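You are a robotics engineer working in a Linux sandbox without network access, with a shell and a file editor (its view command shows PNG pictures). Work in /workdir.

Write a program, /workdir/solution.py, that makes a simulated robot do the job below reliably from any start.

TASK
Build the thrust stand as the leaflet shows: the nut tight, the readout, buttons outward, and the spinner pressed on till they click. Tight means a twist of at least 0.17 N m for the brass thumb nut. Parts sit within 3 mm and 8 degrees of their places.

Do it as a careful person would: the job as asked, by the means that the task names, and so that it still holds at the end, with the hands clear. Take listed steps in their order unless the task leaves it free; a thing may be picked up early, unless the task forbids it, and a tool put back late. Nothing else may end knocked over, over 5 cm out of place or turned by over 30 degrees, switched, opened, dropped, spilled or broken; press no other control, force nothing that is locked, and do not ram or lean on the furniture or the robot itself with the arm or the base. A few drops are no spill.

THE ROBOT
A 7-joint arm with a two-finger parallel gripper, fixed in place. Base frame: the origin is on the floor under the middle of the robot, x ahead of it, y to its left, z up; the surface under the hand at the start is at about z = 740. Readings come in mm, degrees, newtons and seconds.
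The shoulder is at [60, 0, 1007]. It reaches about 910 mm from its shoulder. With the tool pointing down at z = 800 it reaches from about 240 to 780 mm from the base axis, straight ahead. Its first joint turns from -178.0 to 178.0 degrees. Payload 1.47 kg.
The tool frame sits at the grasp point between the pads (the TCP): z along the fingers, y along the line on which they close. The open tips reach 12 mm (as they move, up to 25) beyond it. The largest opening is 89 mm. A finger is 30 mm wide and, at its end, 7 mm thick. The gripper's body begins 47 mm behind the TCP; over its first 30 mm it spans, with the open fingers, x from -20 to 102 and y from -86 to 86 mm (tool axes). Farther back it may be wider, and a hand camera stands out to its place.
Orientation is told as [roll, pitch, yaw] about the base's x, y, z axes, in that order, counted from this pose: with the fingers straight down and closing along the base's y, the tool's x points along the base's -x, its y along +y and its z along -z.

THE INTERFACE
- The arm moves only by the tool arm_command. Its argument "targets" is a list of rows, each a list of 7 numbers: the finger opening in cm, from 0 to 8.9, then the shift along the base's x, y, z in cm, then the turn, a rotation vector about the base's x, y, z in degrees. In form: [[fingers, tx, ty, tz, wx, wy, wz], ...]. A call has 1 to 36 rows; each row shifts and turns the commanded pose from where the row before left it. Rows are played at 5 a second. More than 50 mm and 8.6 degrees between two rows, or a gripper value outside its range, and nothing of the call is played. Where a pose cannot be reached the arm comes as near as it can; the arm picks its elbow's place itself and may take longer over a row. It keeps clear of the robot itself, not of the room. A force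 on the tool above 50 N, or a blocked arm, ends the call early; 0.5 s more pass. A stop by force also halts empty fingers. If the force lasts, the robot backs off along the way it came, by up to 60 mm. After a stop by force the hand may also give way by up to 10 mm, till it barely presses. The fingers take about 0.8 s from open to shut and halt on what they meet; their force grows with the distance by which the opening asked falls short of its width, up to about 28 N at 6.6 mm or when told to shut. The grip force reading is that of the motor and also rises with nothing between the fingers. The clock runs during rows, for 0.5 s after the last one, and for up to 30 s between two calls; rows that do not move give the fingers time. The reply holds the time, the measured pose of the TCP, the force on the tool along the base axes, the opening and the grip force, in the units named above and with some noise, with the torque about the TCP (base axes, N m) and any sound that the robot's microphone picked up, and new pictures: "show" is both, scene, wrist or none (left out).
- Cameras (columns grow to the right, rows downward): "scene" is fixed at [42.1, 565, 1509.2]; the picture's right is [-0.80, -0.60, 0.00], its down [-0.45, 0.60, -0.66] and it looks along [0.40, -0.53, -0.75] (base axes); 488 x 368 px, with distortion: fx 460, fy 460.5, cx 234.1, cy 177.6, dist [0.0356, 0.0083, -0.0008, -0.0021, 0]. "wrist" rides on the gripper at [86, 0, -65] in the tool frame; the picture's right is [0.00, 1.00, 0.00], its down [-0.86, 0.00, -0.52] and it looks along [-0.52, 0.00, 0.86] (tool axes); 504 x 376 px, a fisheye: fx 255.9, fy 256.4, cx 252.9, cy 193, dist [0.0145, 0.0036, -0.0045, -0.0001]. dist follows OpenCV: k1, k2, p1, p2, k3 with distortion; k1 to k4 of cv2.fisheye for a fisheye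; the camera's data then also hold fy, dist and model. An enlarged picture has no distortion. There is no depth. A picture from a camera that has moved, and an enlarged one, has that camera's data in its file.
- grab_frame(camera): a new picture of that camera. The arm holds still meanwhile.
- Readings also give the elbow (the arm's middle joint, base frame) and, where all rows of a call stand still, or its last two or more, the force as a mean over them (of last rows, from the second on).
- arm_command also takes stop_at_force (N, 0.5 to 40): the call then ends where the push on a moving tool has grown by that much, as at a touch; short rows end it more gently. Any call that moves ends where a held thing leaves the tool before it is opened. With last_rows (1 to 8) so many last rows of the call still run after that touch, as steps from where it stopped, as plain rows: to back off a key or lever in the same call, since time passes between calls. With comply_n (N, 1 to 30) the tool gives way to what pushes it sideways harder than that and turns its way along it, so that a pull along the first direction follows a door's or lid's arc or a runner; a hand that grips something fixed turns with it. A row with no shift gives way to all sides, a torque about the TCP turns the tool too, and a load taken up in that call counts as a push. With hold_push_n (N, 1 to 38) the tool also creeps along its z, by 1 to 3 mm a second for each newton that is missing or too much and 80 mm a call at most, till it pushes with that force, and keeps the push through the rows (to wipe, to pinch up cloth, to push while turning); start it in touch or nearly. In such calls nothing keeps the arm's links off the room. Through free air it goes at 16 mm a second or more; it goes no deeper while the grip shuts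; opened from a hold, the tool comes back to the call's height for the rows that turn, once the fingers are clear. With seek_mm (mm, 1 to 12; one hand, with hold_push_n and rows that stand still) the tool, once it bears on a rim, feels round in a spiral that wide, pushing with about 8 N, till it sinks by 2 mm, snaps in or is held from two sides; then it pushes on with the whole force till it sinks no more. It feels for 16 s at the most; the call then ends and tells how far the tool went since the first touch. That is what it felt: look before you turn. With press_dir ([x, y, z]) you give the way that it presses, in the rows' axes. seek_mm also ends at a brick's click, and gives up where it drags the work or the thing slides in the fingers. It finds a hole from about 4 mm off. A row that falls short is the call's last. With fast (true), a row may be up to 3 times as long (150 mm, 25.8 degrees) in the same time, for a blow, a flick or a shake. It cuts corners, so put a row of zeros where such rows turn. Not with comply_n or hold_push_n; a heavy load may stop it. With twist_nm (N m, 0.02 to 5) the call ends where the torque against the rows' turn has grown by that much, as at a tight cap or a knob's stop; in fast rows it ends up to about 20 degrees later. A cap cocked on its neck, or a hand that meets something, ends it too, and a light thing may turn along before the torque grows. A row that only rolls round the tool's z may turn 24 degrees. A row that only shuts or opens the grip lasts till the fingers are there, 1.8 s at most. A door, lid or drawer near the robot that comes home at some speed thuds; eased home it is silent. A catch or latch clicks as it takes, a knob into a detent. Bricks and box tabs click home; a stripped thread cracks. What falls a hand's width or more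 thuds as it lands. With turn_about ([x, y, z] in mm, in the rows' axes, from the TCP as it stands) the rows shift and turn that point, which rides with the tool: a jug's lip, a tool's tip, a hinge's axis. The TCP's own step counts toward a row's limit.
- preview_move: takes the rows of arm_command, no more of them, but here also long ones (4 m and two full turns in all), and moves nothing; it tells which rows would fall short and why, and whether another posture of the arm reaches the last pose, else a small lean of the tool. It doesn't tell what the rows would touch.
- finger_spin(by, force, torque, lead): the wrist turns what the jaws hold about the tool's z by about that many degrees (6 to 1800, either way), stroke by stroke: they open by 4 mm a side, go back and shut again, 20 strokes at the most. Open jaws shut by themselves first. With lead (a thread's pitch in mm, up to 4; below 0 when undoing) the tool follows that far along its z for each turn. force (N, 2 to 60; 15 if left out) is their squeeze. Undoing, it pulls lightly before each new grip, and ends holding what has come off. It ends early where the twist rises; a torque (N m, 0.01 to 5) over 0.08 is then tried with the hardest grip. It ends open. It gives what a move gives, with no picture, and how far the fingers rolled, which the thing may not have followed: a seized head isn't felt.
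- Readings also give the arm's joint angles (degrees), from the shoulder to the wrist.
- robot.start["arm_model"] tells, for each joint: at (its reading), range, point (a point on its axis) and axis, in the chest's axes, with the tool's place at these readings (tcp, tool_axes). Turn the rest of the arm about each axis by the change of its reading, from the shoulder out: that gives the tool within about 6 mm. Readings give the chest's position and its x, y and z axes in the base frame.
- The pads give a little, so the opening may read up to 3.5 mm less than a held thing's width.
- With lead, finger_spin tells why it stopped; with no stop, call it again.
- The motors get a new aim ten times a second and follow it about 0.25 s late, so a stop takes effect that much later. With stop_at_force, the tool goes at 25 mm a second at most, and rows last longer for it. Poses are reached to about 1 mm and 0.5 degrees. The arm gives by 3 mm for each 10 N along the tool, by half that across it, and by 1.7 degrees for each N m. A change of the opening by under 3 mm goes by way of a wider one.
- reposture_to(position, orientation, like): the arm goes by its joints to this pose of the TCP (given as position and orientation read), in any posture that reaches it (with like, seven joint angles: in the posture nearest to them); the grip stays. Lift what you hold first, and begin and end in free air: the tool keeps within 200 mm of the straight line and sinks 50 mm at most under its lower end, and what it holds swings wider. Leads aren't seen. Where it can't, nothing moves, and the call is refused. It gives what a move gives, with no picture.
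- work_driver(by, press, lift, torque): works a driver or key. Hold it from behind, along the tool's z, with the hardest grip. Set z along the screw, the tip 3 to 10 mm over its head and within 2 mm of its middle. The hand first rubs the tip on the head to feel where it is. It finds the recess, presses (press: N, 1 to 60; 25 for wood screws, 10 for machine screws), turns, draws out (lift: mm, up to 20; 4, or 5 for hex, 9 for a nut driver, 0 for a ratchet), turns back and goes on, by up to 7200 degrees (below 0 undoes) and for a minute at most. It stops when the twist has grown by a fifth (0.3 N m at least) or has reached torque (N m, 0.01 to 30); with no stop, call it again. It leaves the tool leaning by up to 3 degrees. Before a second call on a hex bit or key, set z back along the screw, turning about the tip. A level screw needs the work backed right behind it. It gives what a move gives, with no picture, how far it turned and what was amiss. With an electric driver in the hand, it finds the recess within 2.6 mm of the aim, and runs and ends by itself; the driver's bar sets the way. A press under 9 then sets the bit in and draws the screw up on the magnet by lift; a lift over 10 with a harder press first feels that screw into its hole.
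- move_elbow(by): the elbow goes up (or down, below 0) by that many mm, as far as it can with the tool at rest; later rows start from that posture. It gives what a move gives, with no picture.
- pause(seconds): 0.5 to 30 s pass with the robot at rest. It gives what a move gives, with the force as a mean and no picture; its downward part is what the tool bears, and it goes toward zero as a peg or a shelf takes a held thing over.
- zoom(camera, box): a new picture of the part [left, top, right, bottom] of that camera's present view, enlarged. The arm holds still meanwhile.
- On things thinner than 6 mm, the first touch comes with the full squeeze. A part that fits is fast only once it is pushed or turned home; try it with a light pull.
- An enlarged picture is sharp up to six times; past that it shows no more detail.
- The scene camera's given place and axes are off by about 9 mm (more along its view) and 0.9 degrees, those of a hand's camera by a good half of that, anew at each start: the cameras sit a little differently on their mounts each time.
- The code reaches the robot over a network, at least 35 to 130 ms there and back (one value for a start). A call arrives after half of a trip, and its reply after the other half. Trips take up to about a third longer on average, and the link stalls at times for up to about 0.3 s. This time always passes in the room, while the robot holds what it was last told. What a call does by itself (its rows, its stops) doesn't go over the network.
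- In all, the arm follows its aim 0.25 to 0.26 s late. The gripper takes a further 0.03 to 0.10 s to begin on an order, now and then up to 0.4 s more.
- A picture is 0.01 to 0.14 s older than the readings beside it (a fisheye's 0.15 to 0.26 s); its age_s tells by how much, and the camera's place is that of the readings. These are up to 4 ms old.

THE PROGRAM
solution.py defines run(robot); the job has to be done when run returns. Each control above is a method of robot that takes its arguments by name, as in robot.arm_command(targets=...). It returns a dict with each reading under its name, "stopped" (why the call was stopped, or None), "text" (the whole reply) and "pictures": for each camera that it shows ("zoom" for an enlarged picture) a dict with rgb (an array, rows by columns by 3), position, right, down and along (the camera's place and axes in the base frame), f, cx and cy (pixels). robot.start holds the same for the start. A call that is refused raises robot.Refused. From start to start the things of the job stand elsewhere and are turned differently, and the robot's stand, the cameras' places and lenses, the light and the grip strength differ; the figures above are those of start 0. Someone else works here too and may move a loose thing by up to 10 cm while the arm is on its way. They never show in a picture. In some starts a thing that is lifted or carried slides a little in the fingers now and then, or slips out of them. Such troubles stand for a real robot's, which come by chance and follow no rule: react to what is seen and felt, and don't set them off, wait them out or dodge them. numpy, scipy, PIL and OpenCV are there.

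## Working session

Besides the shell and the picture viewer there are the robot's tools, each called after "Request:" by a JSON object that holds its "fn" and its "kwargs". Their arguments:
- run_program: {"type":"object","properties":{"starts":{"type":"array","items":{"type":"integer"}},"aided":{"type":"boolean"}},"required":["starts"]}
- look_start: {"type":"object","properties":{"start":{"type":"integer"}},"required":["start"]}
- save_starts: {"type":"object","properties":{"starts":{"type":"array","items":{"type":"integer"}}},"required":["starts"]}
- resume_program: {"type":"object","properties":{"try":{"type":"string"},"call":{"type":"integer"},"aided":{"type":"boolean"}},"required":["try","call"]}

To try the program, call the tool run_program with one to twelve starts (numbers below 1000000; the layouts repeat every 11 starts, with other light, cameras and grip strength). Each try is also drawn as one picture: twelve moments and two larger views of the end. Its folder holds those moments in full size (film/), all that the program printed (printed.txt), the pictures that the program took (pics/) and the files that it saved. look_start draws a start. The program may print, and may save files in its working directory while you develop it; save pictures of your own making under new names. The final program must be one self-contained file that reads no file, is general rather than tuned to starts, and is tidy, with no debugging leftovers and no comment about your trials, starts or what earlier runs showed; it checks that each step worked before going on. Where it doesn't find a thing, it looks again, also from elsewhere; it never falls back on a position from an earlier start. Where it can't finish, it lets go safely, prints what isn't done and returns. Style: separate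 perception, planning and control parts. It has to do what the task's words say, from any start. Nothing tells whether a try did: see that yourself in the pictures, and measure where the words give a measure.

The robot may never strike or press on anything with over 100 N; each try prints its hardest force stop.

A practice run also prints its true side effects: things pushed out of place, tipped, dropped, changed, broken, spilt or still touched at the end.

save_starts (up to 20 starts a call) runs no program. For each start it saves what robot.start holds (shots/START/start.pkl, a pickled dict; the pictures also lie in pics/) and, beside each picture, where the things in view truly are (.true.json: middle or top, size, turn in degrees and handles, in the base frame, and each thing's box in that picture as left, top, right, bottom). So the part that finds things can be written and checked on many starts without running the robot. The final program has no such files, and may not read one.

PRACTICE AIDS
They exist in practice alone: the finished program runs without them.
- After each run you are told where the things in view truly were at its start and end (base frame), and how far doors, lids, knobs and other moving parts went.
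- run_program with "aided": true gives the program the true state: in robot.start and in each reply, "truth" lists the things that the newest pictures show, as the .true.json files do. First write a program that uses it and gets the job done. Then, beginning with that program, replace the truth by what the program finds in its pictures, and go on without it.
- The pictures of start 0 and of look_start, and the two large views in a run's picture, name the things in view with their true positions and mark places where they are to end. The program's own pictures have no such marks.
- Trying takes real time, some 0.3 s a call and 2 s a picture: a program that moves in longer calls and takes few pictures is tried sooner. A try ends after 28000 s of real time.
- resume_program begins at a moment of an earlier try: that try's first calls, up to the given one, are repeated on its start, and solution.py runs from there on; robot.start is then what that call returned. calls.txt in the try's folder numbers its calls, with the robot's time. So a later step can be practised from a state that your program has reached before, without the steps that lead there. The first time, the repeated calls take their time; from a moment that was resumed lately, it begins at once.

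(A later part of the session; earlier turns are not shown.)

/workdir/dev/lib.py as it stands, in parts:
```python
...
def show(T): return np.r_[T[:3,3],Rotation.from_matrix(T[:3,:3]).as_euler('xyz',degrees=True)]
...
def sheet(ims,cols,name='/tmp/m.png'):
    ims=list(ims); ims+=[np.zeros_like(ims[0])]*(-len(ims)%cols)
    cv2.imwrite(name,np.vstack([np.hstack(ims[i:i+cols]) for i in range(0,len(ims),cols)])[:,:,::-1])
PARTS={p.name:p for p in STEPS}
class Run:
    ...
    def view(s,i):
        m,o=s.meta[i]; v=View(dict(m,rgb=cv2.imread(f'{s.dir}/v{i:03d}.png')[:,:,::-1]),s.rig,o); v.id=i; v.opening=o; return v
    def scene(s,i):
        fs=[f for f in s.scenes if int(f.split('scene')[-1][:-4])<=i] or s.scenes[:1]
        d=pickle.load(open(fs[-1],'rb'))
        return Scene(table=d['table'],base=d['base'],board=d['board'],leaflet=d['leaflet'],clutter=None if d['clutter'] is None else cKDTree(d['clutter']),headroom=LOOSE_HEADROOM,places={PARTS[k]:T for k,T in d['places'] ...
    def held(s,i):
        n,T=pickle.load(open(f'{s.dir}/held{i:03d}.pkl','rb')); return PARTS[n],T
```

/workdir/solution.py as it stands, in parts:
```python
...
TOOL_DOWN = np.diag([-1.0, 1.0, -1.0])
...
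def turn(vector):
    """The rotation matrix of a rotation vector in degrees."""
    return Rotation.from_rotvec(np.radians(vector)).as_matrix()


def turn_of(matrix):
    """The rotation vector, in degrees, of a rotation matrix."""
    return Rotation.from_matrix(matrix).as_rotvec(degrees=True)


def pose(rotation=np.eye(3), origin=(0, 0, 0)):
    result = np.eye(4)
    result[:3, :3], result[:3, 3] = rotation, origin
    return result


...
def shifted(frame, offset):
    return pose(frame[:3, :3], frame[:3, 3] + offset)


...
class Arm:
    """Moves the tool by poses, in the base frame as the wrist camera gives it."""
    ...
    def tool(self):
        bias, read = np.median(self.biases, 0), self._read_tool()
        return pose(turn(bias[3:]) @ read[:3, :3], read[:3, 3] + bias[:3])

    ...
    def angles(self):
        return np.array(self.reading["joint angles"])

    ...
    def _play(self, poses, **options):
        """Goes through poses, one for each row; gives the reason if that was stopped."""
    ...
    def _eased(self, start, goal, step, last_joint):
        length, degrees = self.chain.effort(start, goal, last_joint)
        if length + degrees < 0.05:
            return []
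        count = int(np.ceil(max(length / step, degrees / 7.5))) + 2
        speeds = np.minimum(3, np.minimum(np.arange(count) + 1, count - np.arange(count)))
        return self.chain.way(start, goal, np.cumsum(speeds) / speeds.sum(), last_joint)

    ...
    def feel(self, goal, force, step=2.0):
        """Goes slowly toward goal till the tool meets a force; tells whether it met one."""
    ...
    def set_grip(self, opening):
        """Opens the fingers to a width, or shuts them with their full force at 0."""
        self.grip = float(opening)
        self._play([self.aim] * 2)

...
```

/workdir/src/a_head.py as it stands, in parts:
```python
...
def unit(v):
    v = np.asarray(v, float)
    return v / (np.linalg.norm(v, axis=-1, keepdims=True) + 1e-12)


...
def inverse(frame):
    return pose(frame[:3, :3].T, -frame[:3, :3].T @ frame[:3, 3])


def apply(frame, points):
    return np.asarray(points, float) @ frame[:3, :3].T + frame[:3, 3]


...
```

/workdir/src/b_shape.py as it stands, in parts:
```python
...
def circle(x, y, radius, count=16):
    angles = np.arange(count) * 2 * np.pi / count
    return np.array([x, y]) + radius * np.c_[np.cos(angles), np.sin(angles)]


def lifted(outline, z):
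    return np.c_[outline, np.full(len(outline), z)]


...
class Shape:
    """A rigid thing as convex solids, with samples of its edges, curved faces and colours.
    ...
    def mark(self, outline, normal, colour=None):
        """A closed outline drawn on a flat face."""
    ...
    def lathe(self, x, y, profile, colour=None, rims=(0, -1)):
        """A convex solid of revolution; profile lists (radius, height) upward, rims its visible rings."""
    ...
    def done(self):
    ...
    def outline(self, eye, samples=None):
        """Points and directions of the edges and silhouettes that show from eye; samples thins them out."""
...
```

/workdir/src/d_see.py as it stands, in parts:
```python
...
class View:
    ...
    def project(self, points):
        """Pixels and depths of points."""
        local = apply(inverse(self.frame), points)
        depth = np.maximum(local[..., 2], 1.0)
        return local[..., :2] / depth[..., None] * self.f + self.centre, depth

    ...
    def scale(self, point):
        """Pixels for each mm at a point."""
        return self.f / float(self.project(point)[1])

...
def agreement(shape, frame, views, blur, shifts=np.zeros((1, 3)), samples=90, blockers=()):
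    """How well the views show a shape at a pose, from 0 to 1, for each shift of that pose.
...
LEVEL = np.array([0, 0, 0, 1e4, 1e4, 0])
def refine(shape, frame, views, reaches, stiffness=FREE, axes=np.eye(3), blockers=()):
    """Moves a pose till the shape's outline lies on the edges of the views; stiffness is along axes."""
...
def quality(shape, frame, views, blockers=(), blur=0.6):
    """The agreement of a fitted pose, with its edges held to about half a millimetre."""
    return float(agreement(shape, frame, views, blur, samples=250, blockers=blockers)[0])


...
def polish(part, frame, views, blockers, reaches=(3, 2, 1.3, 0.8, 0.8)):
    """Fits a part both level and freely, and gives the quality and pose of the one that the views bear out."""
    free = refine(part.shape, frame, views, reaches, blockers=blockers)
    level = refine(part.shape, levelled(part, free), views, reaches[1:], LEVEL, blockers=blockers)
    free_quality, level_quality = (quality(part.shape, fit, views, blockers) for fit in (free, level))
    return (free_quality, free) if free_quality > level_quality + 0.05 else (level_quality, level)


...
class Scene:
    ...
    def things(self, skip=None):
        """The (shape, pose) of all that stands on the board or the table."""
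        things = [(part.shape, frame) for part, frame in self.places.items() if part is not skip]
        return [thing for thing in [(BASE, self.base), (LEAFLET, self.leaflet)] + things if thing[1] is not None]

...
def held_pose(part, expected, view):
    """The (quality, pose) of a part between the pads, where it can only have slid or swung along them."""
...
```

View /tmp/m.png

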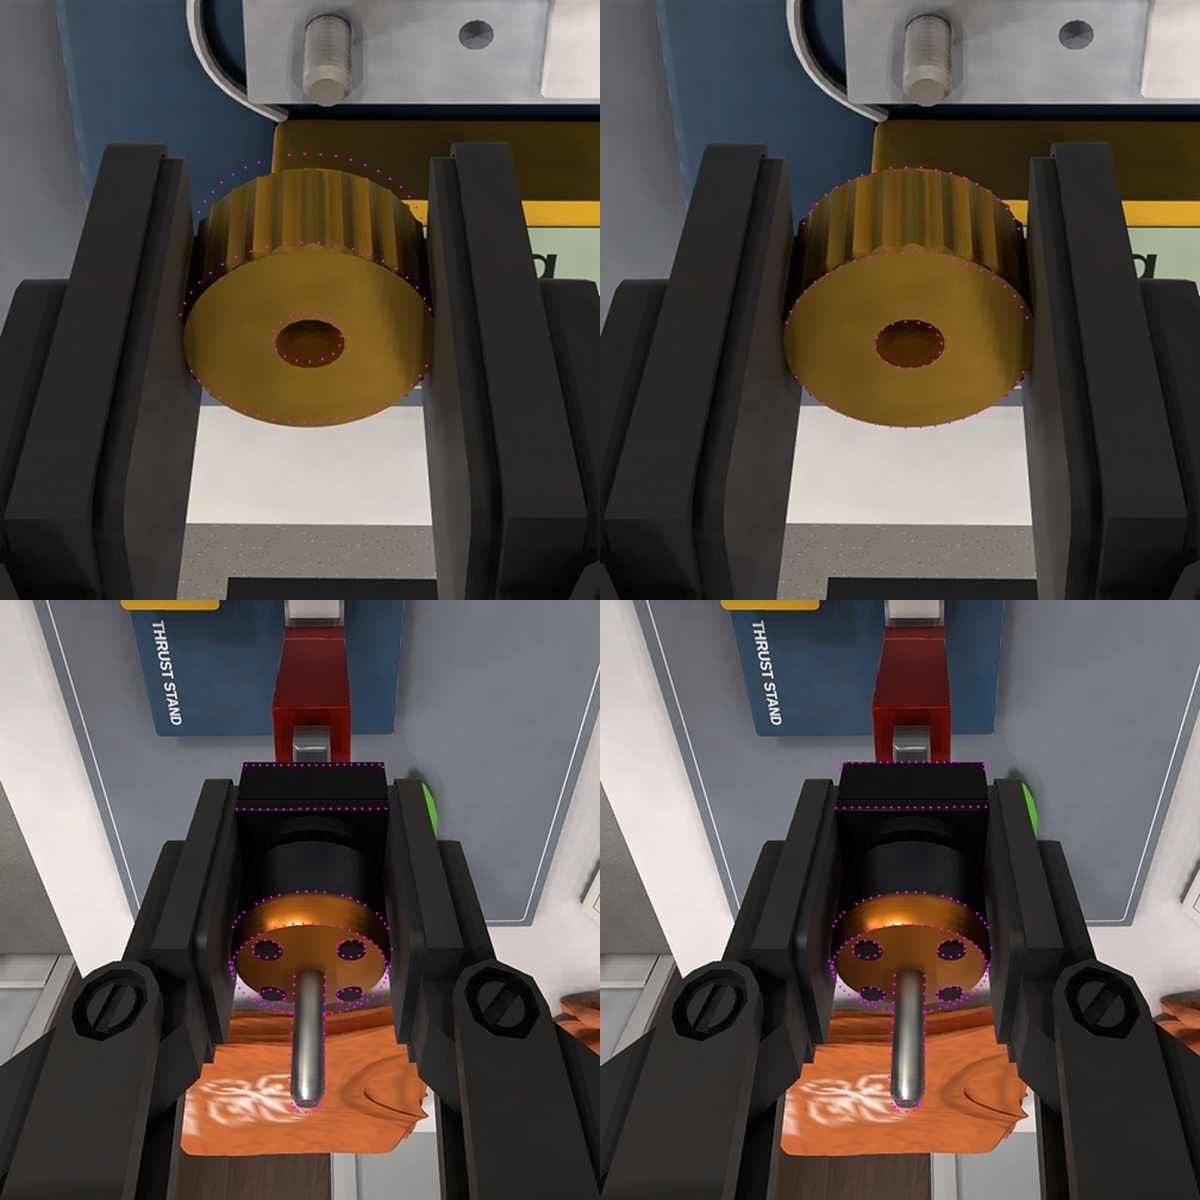

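View /tmp/m2.png

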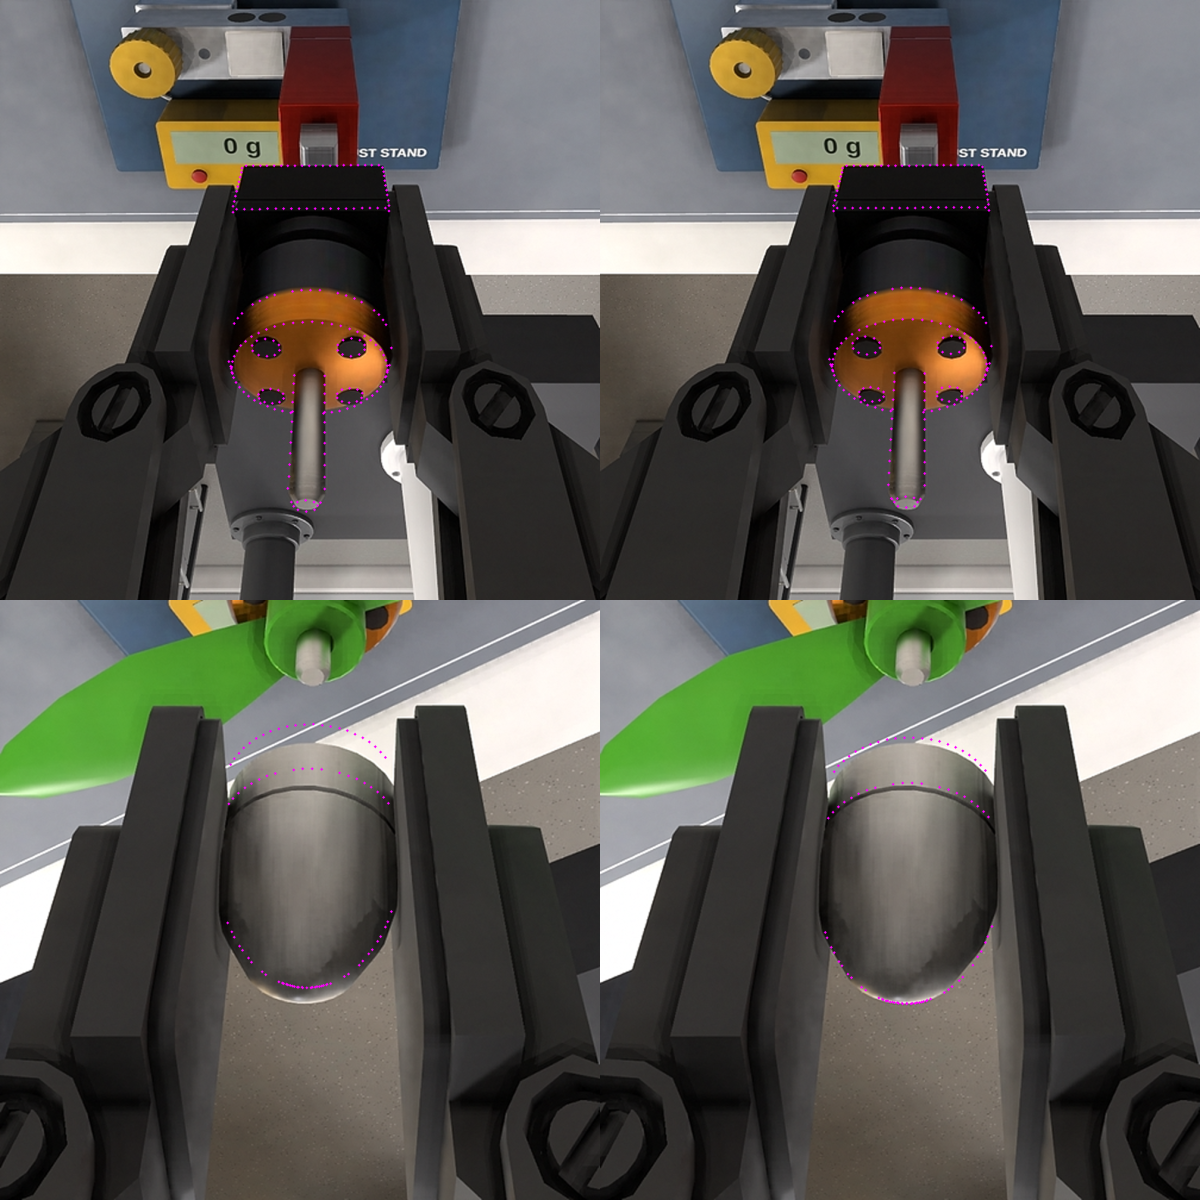

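```bash
cd /workdir && cp solution.py /tmp/sol13.py && cat src/[a-f]_*.py > solution.py && cat >> solution.py <<'EOF'

np.set_printoptions(precision=2,suppress=True,linewidth=200)
def run(robot):
    arm=Arm(robot)
    def err(): return np.r_[(arm.tool-arm.aim)[:3,3],turn_of(arm.tool[:3,:3]@arm.aim[:3,:3].T)]
    def trace(tag,n=3):
        print(tag,round(arm.reading['t'],1),err(),'F',arm.reading['wrist_force'])
        for _ in range(n):
            arm.reading=robot.pause(seconds=0.5); print('      ',round(arm.reading['t'],1),err(),'F',arm.reading['wrist_force'])
    def go(goal,step,tag,n=3,rest=2):
        arm._play(arm._eased(arm.aim,goal,step,arm.angles[6])+[goal]*rest); trace(tag,n)
    def at(x,y,z,yaw): return pose(turn(Z*yaw)@TOOL_DOWN,(x,y,z))
    go(at(400,0,950,-90),45,'fast')
    go(at(500,300,900,-200),45,'fast')
    go(at(450,-100,900,-100),45,'fast')
    go(at(500,320,860,-120),30,'mid')
    for z in (830,812,800):
        arm.feel(at(500,320,z,-120),4,step=4); trace('feel',2)
    go(at(501,320,800,-120),10,'1mm x',1,1)
    go(at(501,321,800,-120),10,'1mm y',1,1)
    go(at(500,320,800,-120),10,'back',1,1)
    go(at(500,320,820,-120),10,'up',1,1)
    go(at(500,320,800,-120),10,'down',1,1)
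    arm.set_grip(0); trace('shut',1)
    print(arm.feel(at(500,320,760,-120),3)); trace('touch',1); print(arm.reading['text'])
    arm._play([arm.aim]*6,hold_push_n=25,press_dir=[0,0,-1]); trace('push25',2); print(arm.reading['text'])
    for i in range(5):
        arm._play([shifted(arm.aim,Z*2)]*2); trace('up2',0)
    go(at(500,320,800,-120),10,'up',1,1)
    print(arm.feel(at(500,320,760,-120),3)); trace('touch',1)
    arm._play([arm.aim]*6,hold_push_n=25); trace('push25 nodir',2)
    arm._play([arm.aim]*2); trace('zero rows',1)
    go(shifted(arm.aim,Z*20),10,'up',1,1)
    print(arm.feel(shifted(arm.aim,-Z*30),3)); trace('touch',1)
    print(arm.feel(shifted(arm.aim,-Z*10),20,step=1)); trace('feel 20',1); print(arm.reading['text'])
    go(shifted(arm.aim,Z*20),10,'up',1,1)
    print(arm.feel(shifted(arm.aim,-Z*30),3)); trace('touch',1)
    arm._play([arm.aim]*10,hold_push_n=25,comply_n=1.5); trace('push25 comply',2)
    go(shifted(arm.aim,Z*20),10,'up',1,1)
    go(at(450,100,900,-100),45,'fast')
    go(at(650,100,900,-180),30,'mid')
    go(at(650,100,850,-180),10,'slow')
EOF
```

```text
(no output)
```

Request:
{"fn": "run_program", "kwargs": {"starts": [0]}}

```text
start 0: the program ran to its end; ended at 127 s after 83 calls; force stops 0; side effects: none; picture: runs/014_start0/film.png
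truly, at the start (base frame, mm): thrust stand base middle [450.0, 139.0, 778.0], turned -89.0 degrees; load cell middle [329.0, 239.0, 761.0], turned -110.0 degrees; motor post middle [348.0, 49.0, 783.0], turned 127.0 degrees; test motor middle [356.0, 126.0, 776.0], turned -88.0 degrees; green test propeller middle [542.0, -40.0, 757.0], turned -74.0 degrees; brass thumb nut middle [347.0, 376.0, 755.0], turned -140.0 degrees; spinner cap middle [480.0, -99.0, 760.0], turned 123.0 degrees; readout module middle [568.0, 170.0, 758.0], turned -97.0 degrees; grey work board middle [480.0, 139.0, 749.0], turned -89.0 degrees; thrust stand leaflet middle [763.0, 102.0, 873.0], turned -93.0 degrees
truly, at the end (base frame, mm): thrust stand base middle [450.0, 139.0, 778.0], turned -89.0 degrees; load cell middle [329.0, 239.0, 761.0], turned -110.0 degrees; motor post middle [348.0, 49.0, 783.0], turned 127.0 degrees; test motor middle [356.0, 126.0, 776.0], turned -88.0 degrees; green test propeller middle [542.0, -40.0, 757.0], turned -74.0 degrees; brass thumb nut middle [347.0, 376.0, 755.0], turned -140.0 degrees; spinner cap middle [480.0, -99.0, 760.0], turned 123.0 degrees; readout module middle [568.0, 170.0, 758.0], turned -97.0 degrees; thrust stand leaflet middle [763.0, 102.0, 873.0], turned -93.0 degrees; grey work board middle [480.0, 139.0, 749.0], turned -89.0 degrees; orange club t-shirt middle [779.0, -290.0, 775.0]
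  0.01 -0.  ] F [-9.8, -8.1, 24.0]
zero rows 83.0 [ 0.    0.1  -0.1  -0.22  0.01 -0.  ] F [-10.3, -7.2, 25.3]
       84.1 [ 0.    0.1  -0.1  -0.22  0.01 -0.  ] F [-10.4, -8.4, 24.6]
up 85.8 [  1.2    0.1  -13.5    0.2    0.35   0.  ] F [0.4, -0.9, 0.8]
       86.9 [  1.2    0.2  -13.5    0.2    0.35   0.  ] F [-0.7, 0.3, -0.7]
True
touch 88.6 [0. 0. 0. 0. 0. 0.] F [-0.2, -0.3, 0.6]
       89.7 [0.  0.1 0.  0.  0.  0. ] F [-1.3, 0.7, 0.3]
True
feel 20 92.6 [0. 0. 0. 0. 0. 0.] F [-0.5, 0.0, 0.7]
       93.7 [ 0.    0.    0.    0.09 -0.05 -0.  ] F [0.0, 0.3, 1.0]
t: 93.7
position: [498.9, 320.2, 772.1]
orientation: [-0.1, 0.2, -119.7]
wrist_force: [0.0, 0.3, 1.0]
mean force: [0.06, -0.21, 0.62]
torque: [0.02, -0.03, 0.02]
gripper_width: 0.1
grasp_force: 22.2
joint angles: [22.5, 30.5, 14.4, 111.1, -11.3, 39.6, -16.6]
elbow: [233.9, 85.0, 1234.6]
chest position: [0.2, 0.2, 1007.0]
chest axes: [[1.0, 0.0, 0.0], [0.0, 1.0, 0.0], [0.0, 0.0, 1.0]]
up 95.3 [-0.2   0.1  -0.1   0.09 -0.05 -0.  ] F [-0.1, -0.6, 0.3]
       96.4 [-0.2   0.1  -0.3   0.09 -0.05 -0.  ] F [-0.6, -0.4, -0.1]
True
touch 99.5 [0. 0. 0. 0. 0. 0.] F [-0.9, -0.5, 0.2]
       100.5 [ 0.    0.1   0.    0.09 -0.05 -0.  ] F [-0.9, -0.3, -0.3]
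push25 comply 103.1 [-0.1   0.2  -0.1  -0.29 -0.3   0.  ] F [-0.9, -0.6, 24.5]
       104.2 [-0.1   0.2  -0.1  -0.29 -0.3   0.  ] F [0.1, -0.6, 24.8]
       105.3 [-0.1   0.2  -0.1  -0.29 -0.3   0.  ] F [-1.6, -1.2, 23.9]
up 107.0 [ -6.    -3.5  -16.9   -1.2    0.92  -0.  ] F [-0.1, -0.8, 1.0]
       108.1 [ -6.    -3.4  -16.9   -1.2    0.92  -0.  ] F [0.0, -0.6, -0.2]
fast 110.7 [ -8.65  -6.47 -16.12  -1.19   0.55  -0.1 ] F [-0.5, 0.5, -0.1]
       111.8 [ -8.55  -6.37 -16.22  -1.19   0.55  -0.1 ] F [0.6, 1.0, 0.3]
       112.9 [ -8.55  -6.37 -16.12  -1.19   0.55  -0.1 ] F [0.1, 0.0, -0.5]
       114.0 [ -8.55  -6.37 -16.12  -1.19   0.55  -0.1 ] F [0.3, 0.7, 0.9]
mid 117.6 [ -5.25  -4.17 -17.62   0.13   1.14   0.1 ] F [-0.3, 0.4, 0.4]
       118.7 [ -5.35  -4.17 -17.52   0.13   1.14   0.1 ] F [-0.1, 0.5, -0.4]
       119.8 [ -5.35  -4.17 -17.62   0.13   1.14   0.1 ] F [0.0, -0.1, 0.1]
       120.9 [ -5.35  -4.17 -17.52   0.13   1.14   0.1 ] F [0.1, -0.1, 0.8]
slow 123.3 [ -7.25  -4.27 -15.92   0.13   1.14   0.1 ] F [0.0, -0.3, -0.3]
       124.4 [ -7.15  -4.27 -15.82   0.13   1.14   0.1 ] F [0.1, -0.7, -0.7]
       125.5 [ -7.15  -4.27 -15.82   0.13   1.14   0.1 ] F [-0.1, -0.2, -0.4]
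       126.6 [ -7.15  -4.27 -15.82   0.13   1.14   0.1 ] F [0.4, -0.1, 0.0]
```

```bash
cd /workdir && grep -v -e '^chest' -e '^elbow' -e '^gripper_w' -e '^grasp_f' runs/014_start0/printed.txt | head -120
```

```text
fast 3.8 [ 0.95 -0.67 -0.82 -0.17 -0.06 -0.1 ] F [-0.6, -0.7, 0.1]
       4.9 [ 1.05 -0.67 -0.82 -0.17 -0.06 -0.1 ] F [-0.1, 0.0, 0.2]
       6.0 [ 1.05 -0.67 -0.82 -0.17 -0.06 -0.1 ] F [0.8, -0.8, 0.8]
       7.2 [ 1.05 -0.67 -0.82 -0.17 -0.06 -0.1 ] F [0.4, -0.4, -0.6]
fast 11.6 [ 1.05  0.53  0.78 -0.09  0.27  0.2 ] F [0.9, -0.5, -0.1]
       12.7 [ 1.05  0.53  0.78 -0.12  0.17  0.3 ] F [-0.2, 0.4, -0.3]
       13.8 [ 1.05  0.53  0.78 -0.09  0.27  0.3 ] F [0.7, -0.4, 0.2]
       14.9 [ 1.05  0.53  0.78 -0.12  0.17  0.3 ] F [-0.2, -0.7, -0.3]
fast 19.1 [ 1.15  1.03  0.88  0.05  0.13 -0.  ] F [0.8, 0.3, 0.5]
       20.2 [ 1.15  1.13  0.88  0.05  0.13 -0.  ] F [0.7, 0.5, 0.3]
       21.3 [ 1.15  1.13  0.88  0.05  0.13 -0.  ] F [-0.4, -0.1, 0.2]
       22.4 [ 1.15  1.13  0.88  0.05  0.13 -0.  ] F [0.8, 0.1, 0.0]
mid 26.8 [ 0.15  1.13 -1.02 -0.29  0.06 -0.1 ] F [0.4, -0.5, -0.2]
       27.9 [ 0.25  0.93 -0.92 -0.29  0.06 -0.1 ] F [-0.2, -0.4, 0.2]
       29.0 [ 0.25  0.93 -0.92 -0.29  0.06 -0.1 ] F [0.2, 0.6, -0.3]
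       30.1 [ 0.25  0.93 -0.92 -0.29  0.06 -0.1 ] F [-0.1, 0.0, 0.2]
feel 32.3 [ 0.65 -0.37 -1.02 -0.29  0.06 -0.1 ] F [1.3, 0.4, -0.7]
       33.4 [ 0.55 -0.27 -0.82 -0.29  0.06 -0.1 ] F [0.1, 0.3, 0.8]
       34.5 [ 0.55 -0.27 -0.92 -0.29  0.06 -0.1 ] F [-0.1, 0.3, 0.0]
feel 36.1 [ 0.05  0.03 -0.32 -0.29  0.06 -0.1 ] F [-1.2, -0.2, 0.4]
       37.2 [-0.15  0.13 -1.02 -0.29  0.06 -0.1 ] F [0.4, -0.1, 0.2]
       38.3 [-0.15  0.23 -0.92 -0.29  0.06 -0.1 ] F [-1.2, 0.2, 0.2]
feel 39.6 [-0.95 -0.17 -1.42 -0.29  0.06 -0.1 ] F [-0.7, -0.5, 0.0]
       40.7 [-0.95 -0.17 -1.12 -0.29  0.06 -0.1 ] F [0.0, 0.1, -0.3]
       41.8 [-0.95 -0.17 -1.12 -0.29  0.06 -0.1 ] F [-0.6, -0.5, 0.0]
1mm x 43.2 [-0.75  0.43 -0.92 -0.29  0.06 -0.1 ] F [-0.3, -0.3, 0.8]
       44.3 [-0.75  0.43 -0.92 -0.29  0.06 -0.1 ] F [0.0, 0.1, -0.5]
1mm y 45.8 [-0.45 -0.27 -0.62 -0.29  0.06 -0.1 ] F [0.0, -0.1, 0.0]
       46.9 [-0.35 -0.27 -0.72 -0.29  0.06 -0.1 ] F [0.2, 0.3, 0.5]
back 48.3 [ 0.55 -0.87 -0.52 -0.29  0.06 -0.1 ] F [-0.1, 1.2, -0.3]
       49.4 [ 0.55 -0.77 -0.52 -0.29  0.06 -0.1 ] F [0.4, -0.4, 0.2]
up 51.0 [-0.65 -0.07  1.78 -0.2   0.01 -0.1 ] F [0.0, -0.2, 0.2]
       52.1 [-0.75 -0.27  1.48 -0.29  0.06 -0.1 ] F [0.5, 0.6, -0.1]
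down 53.7 [-0.25  0.23  0.28 -0.29  0.06 -0.1 ] F [0.2, -0.2, -0.3]
       54.8 [-0.25  0.33  0.48 -0.29  0.06 -0.1 ] F [0.1, 0.1, -0.7]
shut 56.6 [-0.25  0.33  0.38 -0.29  0.06 -0.1 ] F [-0.3, -0.3, -1.0]
       57.7 [-0.25  0.33  0.38 -0.29  0.06 -0.1 ] F [-0.5, -0.3, -0.7]
True
touch 61.5 [0. 0. 0. 0. 0. 0.] F [-0.2, 0.1, 0.3]
       62.6 [-0.1  0.   0.   0.   0.   0. ] F [-0.7, 0.2, 0.0]
t: 62.6
position: [497.8, 320.2, 772.3]
orientation: [0.1, -0.2, -120.1]
wrist_force: [-0.7, 0.2, 0.0]
mean force: [0.15, 0.03, 0.45]
torque: [0.0, -0.03, -0.02]
joint angles: [23.0, 30.5, 14.1, 111.0, -11.3, 39.9, -16.0]
push25 64.4 [-0.1  -0.1  -0.1   0.09 -0.05 -0.  ] F [-11.5, -8.7, 25.1]
       65.5 [-0.1  -0.1  -0.1   0.09 -0.05 -0.  ] F [-10.7, -8.5, 25.0]
       66.6 [-0.1  -0.1  -0.1   0.09 -0.05 -0.  ] F [-11.7, -7.8, 25.3]
t: 66.6
position: [497.8, 320.1, 772.2]
orientation: [0.1, -0.1, -120.1]
wrist_force: [-11.7, -7.8, 25.3]
mean force: [-10.87, -8.66, 25.28]
torque: [-0.13, 0.25, 0.0]
joint angles: [23.0, 30.6, 14.1, 111.0, -11.4, 39.8, -15.9]
up2 67.7 [-0.1  -0.2  -2.1   0.09 -0.05 -0.  ] F [-8.8, -6.6, 19.9]
up2 68.7 [-0.1  -0.2  -4.1   0.09 -0.05 -0.  ] F [-7.8, -6.0, 16.3]
up2 69.7 [-0.1  -0.2  -6.1   0.14  0.04 -0.  ] F [-5.6, -2.6, 12.4]
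up2 70.7 [ 0.   -0.2  -8.1   0.14  0.04  0.1 ] F [-6.3, -3.2, 9.4]
up2 71.7 [  0.    -0.2  -10.     0.05   0.09   0.1 ] F [-4.3, -2.2, 5.6]
up 73.3 [  0.55  -0.27 -13.02  -0.29   0.06  -0.1 ] F [0.3, -0.1, 0.0]
       74.4 [  0.55  -0.17 -13.12  -0.29   0.06  -0.1 ] F [-0.1, 0.4, -0.1]
True
touch 76.9 [0. 0. 0. 0. 0. 0.] F [0.4, 0.3, 1.0]
       78.0 [0.  0.1 0.  0.  0.  0. ] F [-0.4, -0.3, 0.5]
push25 nodir 79.8 [ 0.    0.1  -0.1  -0.22  0.01 -0.  ] F [-10.5, -8.0, 25.1]
       80.9 [ 0.    0.1  -0.1  -0.22  0.01 -0.  ] F [-10.3, -7.2, 25.3]
       82.0 [ 0.    0.1  -0.1  -0.22  0.01 -0.  ] F [-9.8, -8.1, 24.0]
zero rows 83.0 [ 0.    0.1  -0.1  -0.22  0.01 -0.  ] F [-10.3, -7.2, 25.3]
       84.1 [ 0.    0.1  -0.1  -0.22  0.01 -0.  ] F [-10.4, -8.4, 24.6]
up 85.8 [  1.2    0.1  -13.5    0.2    0.35   0.  ] F [0.4, -0.9, 0.8]
       86.9 [  1.2    0.2  -13.5    0.2    0.35   0.  ] F [-0.7, 0.3, -0.7]
True
touch 88.6 [0. 0. 0. 0. 0. 0.] F [-0.2, -0.3, 0.6]
       89.7 [0.  0.1 0.  0.  0.  0. ] F [-1.3, 0.7, 0.3]
True
feel 20 92.6 [0. 0. 0. 0. 0. 0.] F [-0.5, 0.0, 0.7]
       93.7 [ 0.    0.    0.    0.09 -0.05 -0.  ] F [0.0, 0.3, 1.0]
t: 93.7
position: [498.9, 320.2, 772.1]
orientation: [-0.1, 0.2, -119.7]
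wrist_force: [0.0, 0.3, 1.0]
mean force: [0.06, -0.21, 0.62]
torque: [0.02, -0.03, 0.02]
joint angles: [22.5, 30.5, 14.4, 111.1, -11.3, 39.6, -16.6]
up 95.3 [-0.2   0.1  -0.1   0.09 -0.05 -0.  ] F [-0.1, -0.6, 0.3]
       96.4 [-0.2   0.1  -0.3   0.09 -0.05 -0.  ] F [-0.6, -0.4, -0.1]
True
touch 99.5 [0. 0. 0. 0. 0. 0.] F [-0.9, -0.5, 0.2]
       100.5 [ 0.    0.1   0.    0.09 -0.05 -0.  ] F [-0.9, -0.3, -0.3]
push25 comply 103.1 [-0.1   0.2  -0.1  -0.29 -0.3   0.  ] F [-0.9, -0.6, 24.5]
       104.2 [-0.1   0.2  -0.1  -0.29 -0.3   0.  ] F [0.1, -0.6, 24.8]
       105.3 [-0.1   0.2  -0.1  -0.29 -0.3   0.  ] F [-1.6, -1.2, 23.9]
up 107.0 [ -6.    -3.5  -16.9   -1.2    0.92  -0.  ] F [-0.1, -0.8, 1.0]
       108.1 [ -6.    -3.4  -16.9   -1.2    0.92  -0.  ] F [0.0, -0.6, -0.2]
fast 110.7 [ -8.65  -6.47 -16.12  -1.19   0.55  -0.1 ] F [-0.5, 0.5, -0.1]
       111.8 [ -8.55  -6.37 -16.22  -1.19   0.55  -0.1 ] F [0.6, 1.0, 0.3]
       112.9 [ -8.55  -6.37 -16.12  -1.19   0.55  -0.1 ] F [0.1, 0.0, -0.5]
       114.0 [ -8.55  -6.37 -16.12  -1.19   0.55  -0.1 ] F [0.3, 0.7, 0.9]
mid 117.6 [ -5.25  -4.17 -17.62   0.13   1.14   0.1 ] F [-0.3, 0.4, 0.4]
       118.7 [ -5.35  -4.17 -17.52   0.13   1.14   0.1 ] F [-0.1, 0.5, -0.4]
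       119.8 [ -5.35  -4.17 -17.62   0.13   1.14   0.1 ] F [0.0, -0.1, 0.1]
       120.9 [ -5.35  -4.17 -17.52   0.13   1.14   0.1 ] F [0.1, -0.1, 0.8]
slow 123.3 [ -7.25  -4.27 -15.92   0.13   1.14   0.1 ] F [0.0, -0.3, -0.3]
       124.4 [ -7.15  -4.27 -15.82   0.13   1.14   0.1 ] F [0.1, -0.7, -0.7]
       125.5 [ -7.15  -4.27 -15.82   0.13   1.14   0.1 ] F [-0.1, -0.2, -0.4]
       126.6 [ -7.15  -4.27 -15.82   0.13   1.14   0.1 ] F [0.4, -0.1, 0.0]
```

```bash
cd /workdir
cat > /tmp/a.py <<'EOF'
exec(open('/workdir/dev/lib.py').read())
r=Run('013_start0')
for i in (77,108,141,190,219,240,251,317,348,411):
    v=r.view(i); p,T=r.held(i); sh=p.shape; axes=v.tool[:3,:3]
    q,F=held_pose(p,T,v); mid=apply(F,sh.middle); los=unit(mid-v.eye); out=[]
    d0=(mid-apply(T,sh.middle))@los
    side=np.cross(axes[:,1],los); A=np.c_[unit(side),np.cross(los,unit(side)),los]
    for d in range(-4,7):
        G=shifted(F,los*(d-d0)); G=refine(sh,G,[v],(0.8,0.6,0.5,0.4),np.array([0,0.5,1e4,5,0.05,5]),A)
        out.append(quality(sh,G,[v],blur=0.25))
    print(i,p.name,np.array(out))
EOF
OMP_NUM_THREADS=1 python3 /tmp/a.py
```

```text
77 readout [0.38 0.42 0.48 0.59 0.69 0.52 0.42 0.36 0.34 0.32 0.31]
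108 load cell [0.35 0.36 0.4  0.44 0.52 0.56 0.54 0.49 0.45 0.43 0.41]
141 thumb nut [0.16 0.27 0.37 0.38 0.4  0.43 0.47 0.5  0.51 0.5  0.47]
190 motor post [0.28 0.37 0.42 0.48 0.47 0.45 0.4  0.32 0.3  0.28 0.27]
219 motor [0.2  0.31 0.34 0.36 0.41 0.45 0.39 0.39 0.36 0.35 0.27]
240 motor [0.24 0.25 0.35 0.39 0.44 0.48 0.42 0.41 0.38 0.36 0.28]
251 motor [0.21 0.24 0.34 0.37 0.43 0.46 0.4  0.39 0.36 0.34 0.27]
317 motor [0.24 0.27 0.36 0.44 0.46 0.41 0.41 0.38 0.31 0.24 0.21]
348 propeller [0.35 0.39 0.42 0.48 0.49 0.48 0.47 0.44 0.42 0.4  0.36]
411 spinner [0.33 0.33 0.34 0.37 0.45 0.51 0.53 0.48 0.45 0.39 0.32]
```

```bash
cd /workdir && cat > /tmp/a.py <<'EOF'
exec(open('/workdir/dev/lib.py').read())
r=Run('013_start0')
def crop(v,sh,T,size=500,m=1.25):
    c=v.project(apply(T,sh.middle))[0]; R=sh.radius*v.scale(apply(T,sh.middle))*m; k=size/(2*R)
    M=np.array([[k,0,size/2-k*c[0]],[0,k,size/2-k*c[1]]]); im=cv2.warpAffine(v.rgb.astype(np.uint8),M,(size,size),flags=cv2.INTER_CUBIC)
    im=(255*(im/255.)**0.7).astype(np.uint8)
    pts,_=sh.outline(apply(inverse(T),v.eye)); pts=apply(T,pts)
    for u in v.project(pts)[0]: cv2.circle(im,tuple(np.round(16*(M@np.r_[u,1])).astype(int)),22,(255,0,255),-1,cv2.LINE_AA,4)
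    return im
ims=[]
for name,ids,sc in (('thumb nut',(127,129,133),133),('motor',(305,307,311),311),('spinner',(398,401,404),404)):
    p=PARTS[name]; vs=[r.view(i) for i in ids]; T=r.scene(sc).places[p]; q,T=polish(p,T,vs,[]); print(q,show(T))
    ims+=[crop(v,p.shape,T) for v in vs]
sheet(ims,3)
EOF
OMP_NUM_THREADS=1 python3 /tmp/a.py; sed -n '/^def crop/,/return im/p' /tmp/a.py >> dev/lib.py
```

```text
0.7336783404286127 [347.46 375.94 747.62   0.    -0.    -0.06]
0.7693742353260318 [483.3  303.26 747.75   0.     0.    31.55]
0.6411327372575848 [498.86 -21.9  747.78   0.     0.     0.01]
```

View /tmp/m.png

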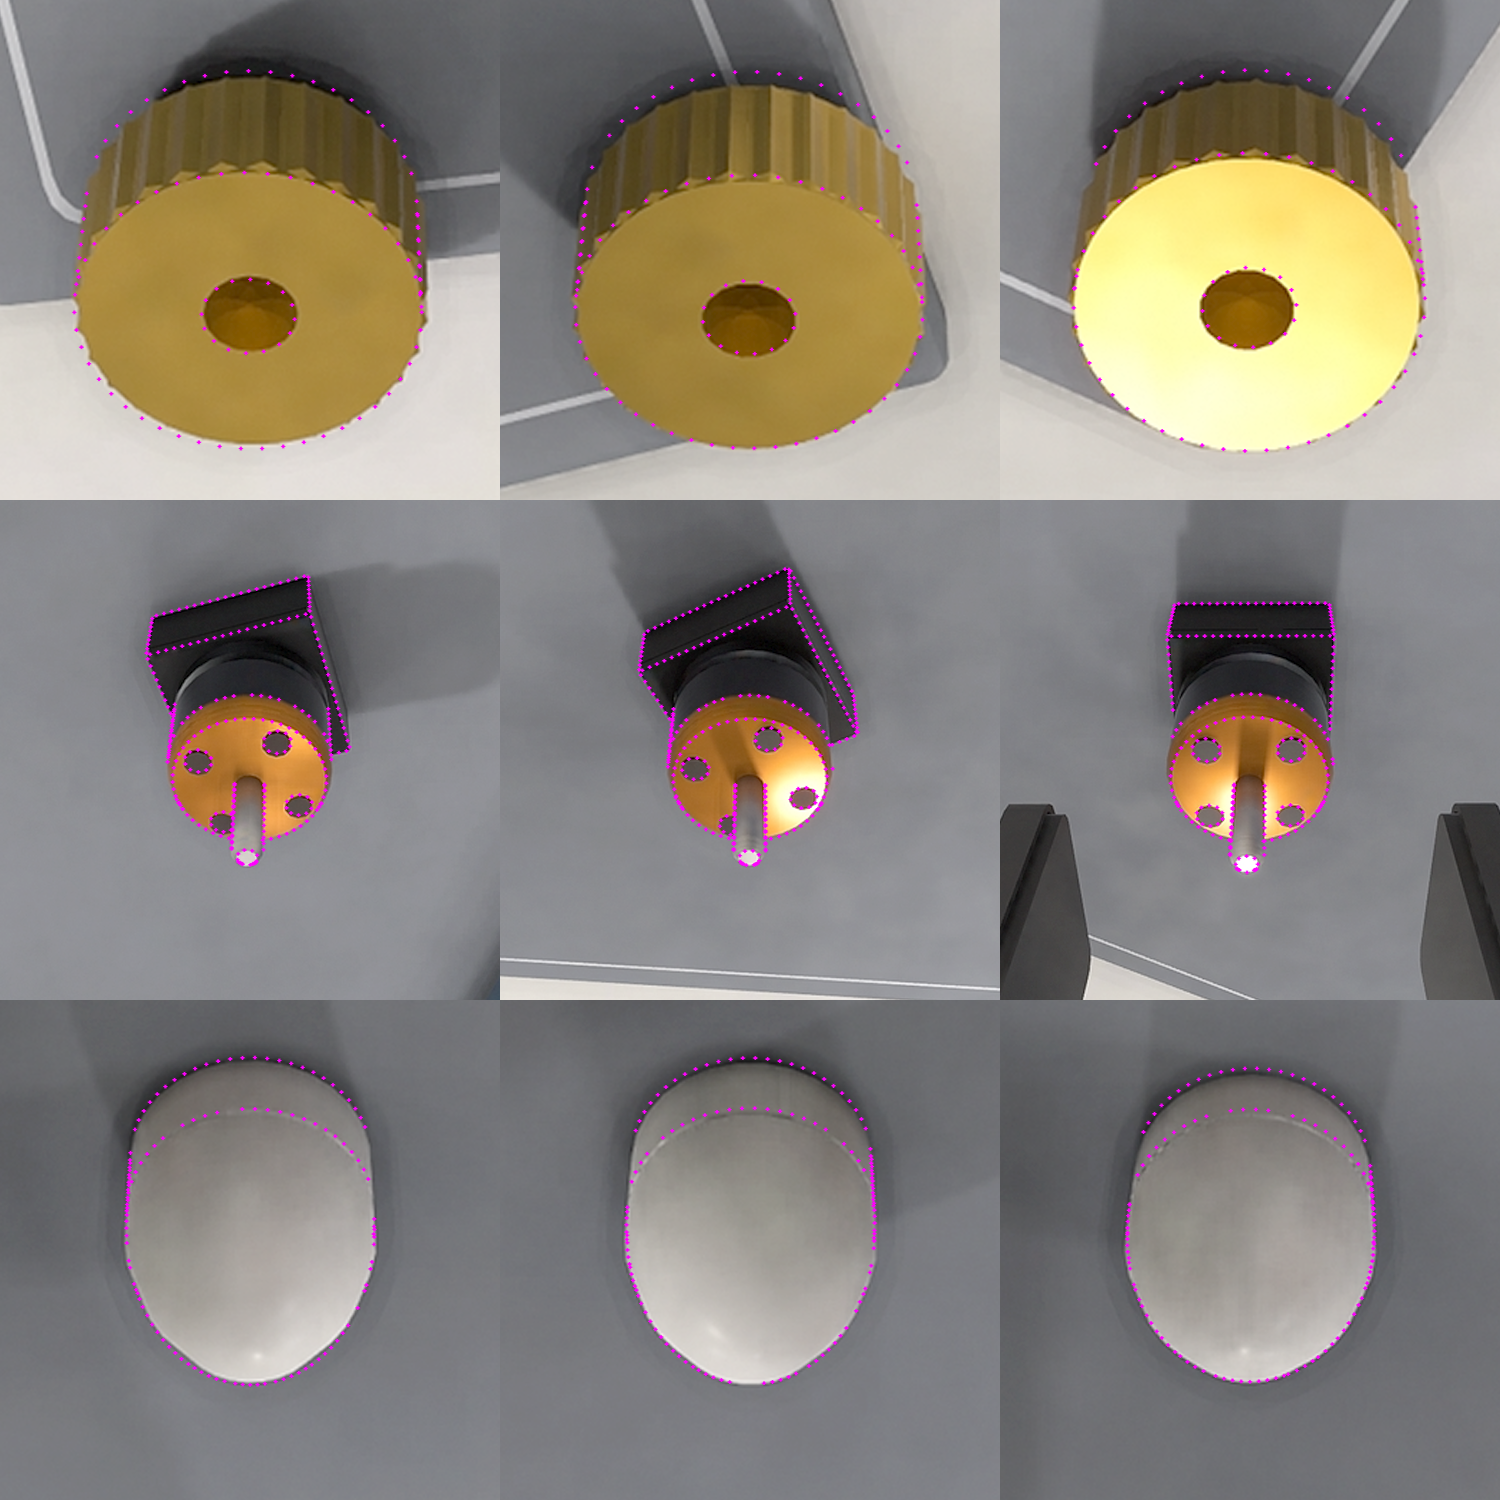

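```bash
cd /workdir && cat > /tmp/a.py <<'EOF'
exec(open('/workdir/dev/lib.py').read())
r=Run('013_start0')
def nut(p):
    s=Shape(1.0); s.lathe(0,0,[(p[0],p[1]),(p[2],15)],'yellow'); s.lathe(0,0,[(7,0),(7,p[1])],rims=(0,)); s.mark(lifted(circle(0,0,p[3]),15),Z); return s.done()
def spin(p):
    s=Shape(1.0); prof=[(p[0],0),(p[1],p[2]),(p[3],12),(p[4],16),(p[5],20),(p[6],22.5),(p[7],24),(1.0,p[8])]
    s.lathe(0,0,prof,'light',rims=(0,1)); return s.done()
def tune(make,p,sets,name):
    part=PARTS[name]; data=[]
    for ids,sc in sets:
        vs=[r.view(i) for i in ids]; S=r.scene(sc); data.append([vs,S.places[part],S.things(part)])
    def score(p):
        sh=make(p); t=0
        for vs,T,b in data:
            T2=refine(sh,T,vs,(0.8,0.5),LEVEL,blockers=b); t+=agreement(sh,T2,vs,0.25,samples=400,blockers=b)[0]
        return t/len(data)
    p=np.array(p,float); best=score(p); print(best)
    for step in (0.4,0.2,0.1):
        for it in range(2):
            for i in range(len(p)):
                for s in (step,-step):
                    q=p.copy(); q[i]+=s; c=score(q)
                    if c>best+1e-3: best,p=c,q; break
        print(step,best,p)
    for vs,T,b in data: print(show(refine(make(p),T,vs,(0.8,0.5,0.4),LEVEL,blockers=b)))
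tune(nut,[11.7,3,11.7,3.2],[((127,129,133),133),((152,154),154),((168,170),170)],'thumb nut')
tune(spin,[10,10,7.3,9.8,9,7.2,5.3,3.4,24.9],[((365,367,370),370),((398,401,404),404),((425,427),427),((449,451),451)],'spinner')
EOF
OMP_NUM_THREADS=1 timeout 560 python3 /tmp/a.py
```

```text
0.5513417983959877
0.4 0.5784836187389605 [12.1  2.2 11.7  3.2]
0.2 0.6063643137507292 [12.3  1.8 11.5  3.2]
0.1 0.6063643137507292 [12.3  1.8 11.5  3.2]
[347.53 376.16 747.67  -0.    -0.    -0.16]
[472.87 179.36 801.75  -0.     0.     0.31]
[473.23 179.2  796.17  -0.     0.     0.63]
0.6664794760823605
0.4 0.6754911776462754 [10.  10.   7.7 10.2  9.   7.2  5.3  3.4 24.9]
0.2 0.688104810203317 [ 9.8 10.   7.5 10.2  9.   7.2  5.3  3.4 24.9]
0.1 0.688104810203317 [ 9.8 10.   7.5 10.2  9.   7.2  5.3  3.4 24.9]
[480.73 -98.51 747.61   0.     0.    -1.62]
[498.86 -21.93 747.91   0.     0.     0.16]
[473.51 114.56 904.4    0.     0.    30.15]
[473.93 115.31 904.24  -0.     0.    30.88]
```

```bash
cd /workdir && cat > /tmp/a.py <<'EOF'
exec(open('/workdir/dev/lib.py').read())
r=Run('013_start0')
def nut(p):
    s=Shape(1.0); s.lathe(0,0,[(p[0],p[1]),(p[0],14.3),(p[2],15)],'yellow'); s.lathe(0,0,[(7,0),(7,p[1])],rims=(0,)); s.mark(lifted(circle(0,0,p[3]),15),Z); return s.done()
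def spin(p):
    s=Shape(1.0); prof=[(p[0],0),(p[1],p[2]),(p[3],12),(p[4],16),(p[5],20),(p[6],22.5),(p[7],24),(1.0,p[8])]
    s.lathe(0,0,prof,'light',rims=(0,1)); return s.done()
ims=[]
for sh,name,ids,sc,h in ((nut([11.7,4,11.45,3.1]),'thumb nut',(127,129,133),133,141),(spin([9.8,9.9,7.8,9.9,9,7.2,5.3,3.4,24.9]),'spinner',(398,401,404),404,411)):
    p=PARTS[name]; vs=[r.view(i) for i in ids]; T=r.scene(sc).places[p]; T=refine(sh,T,vs,(0.8,0.5,0.4),LEVEL); print(show(T),quality(sh,T,vs))
    ims+=[crop(v,sh,T,480) for v in vs[:2]]
    v=r.view(h); _,T=r.held(h); F=refine(sh,T,[v],(2,1.5,1,.7,.5,.4,.4),np.array([0,100,0,100,1,5]),v.tool[:3,:3]); print((F-T)[:3,3]@v.tool[:3,:3],quality(sh,F,[v],blur=.25))
    ims+=[crop(v,sh,F,480)]
sheet(ims,3)
EOF
OMP_NUM_THREADS=1 timeout 560 python3 /tmp/a.py
```

```text
[347.57 376.04 747.86   0.    -0.    -0.22] 0.8311573995869626
[-1.15  0.01  0.2 ] 0.552690027549514
[498.88 -22.01 748.02   0.     0.    -0.09] 0.7409913200187176
[-0.01 -0.   -1.94] 0.40107869851845207
```

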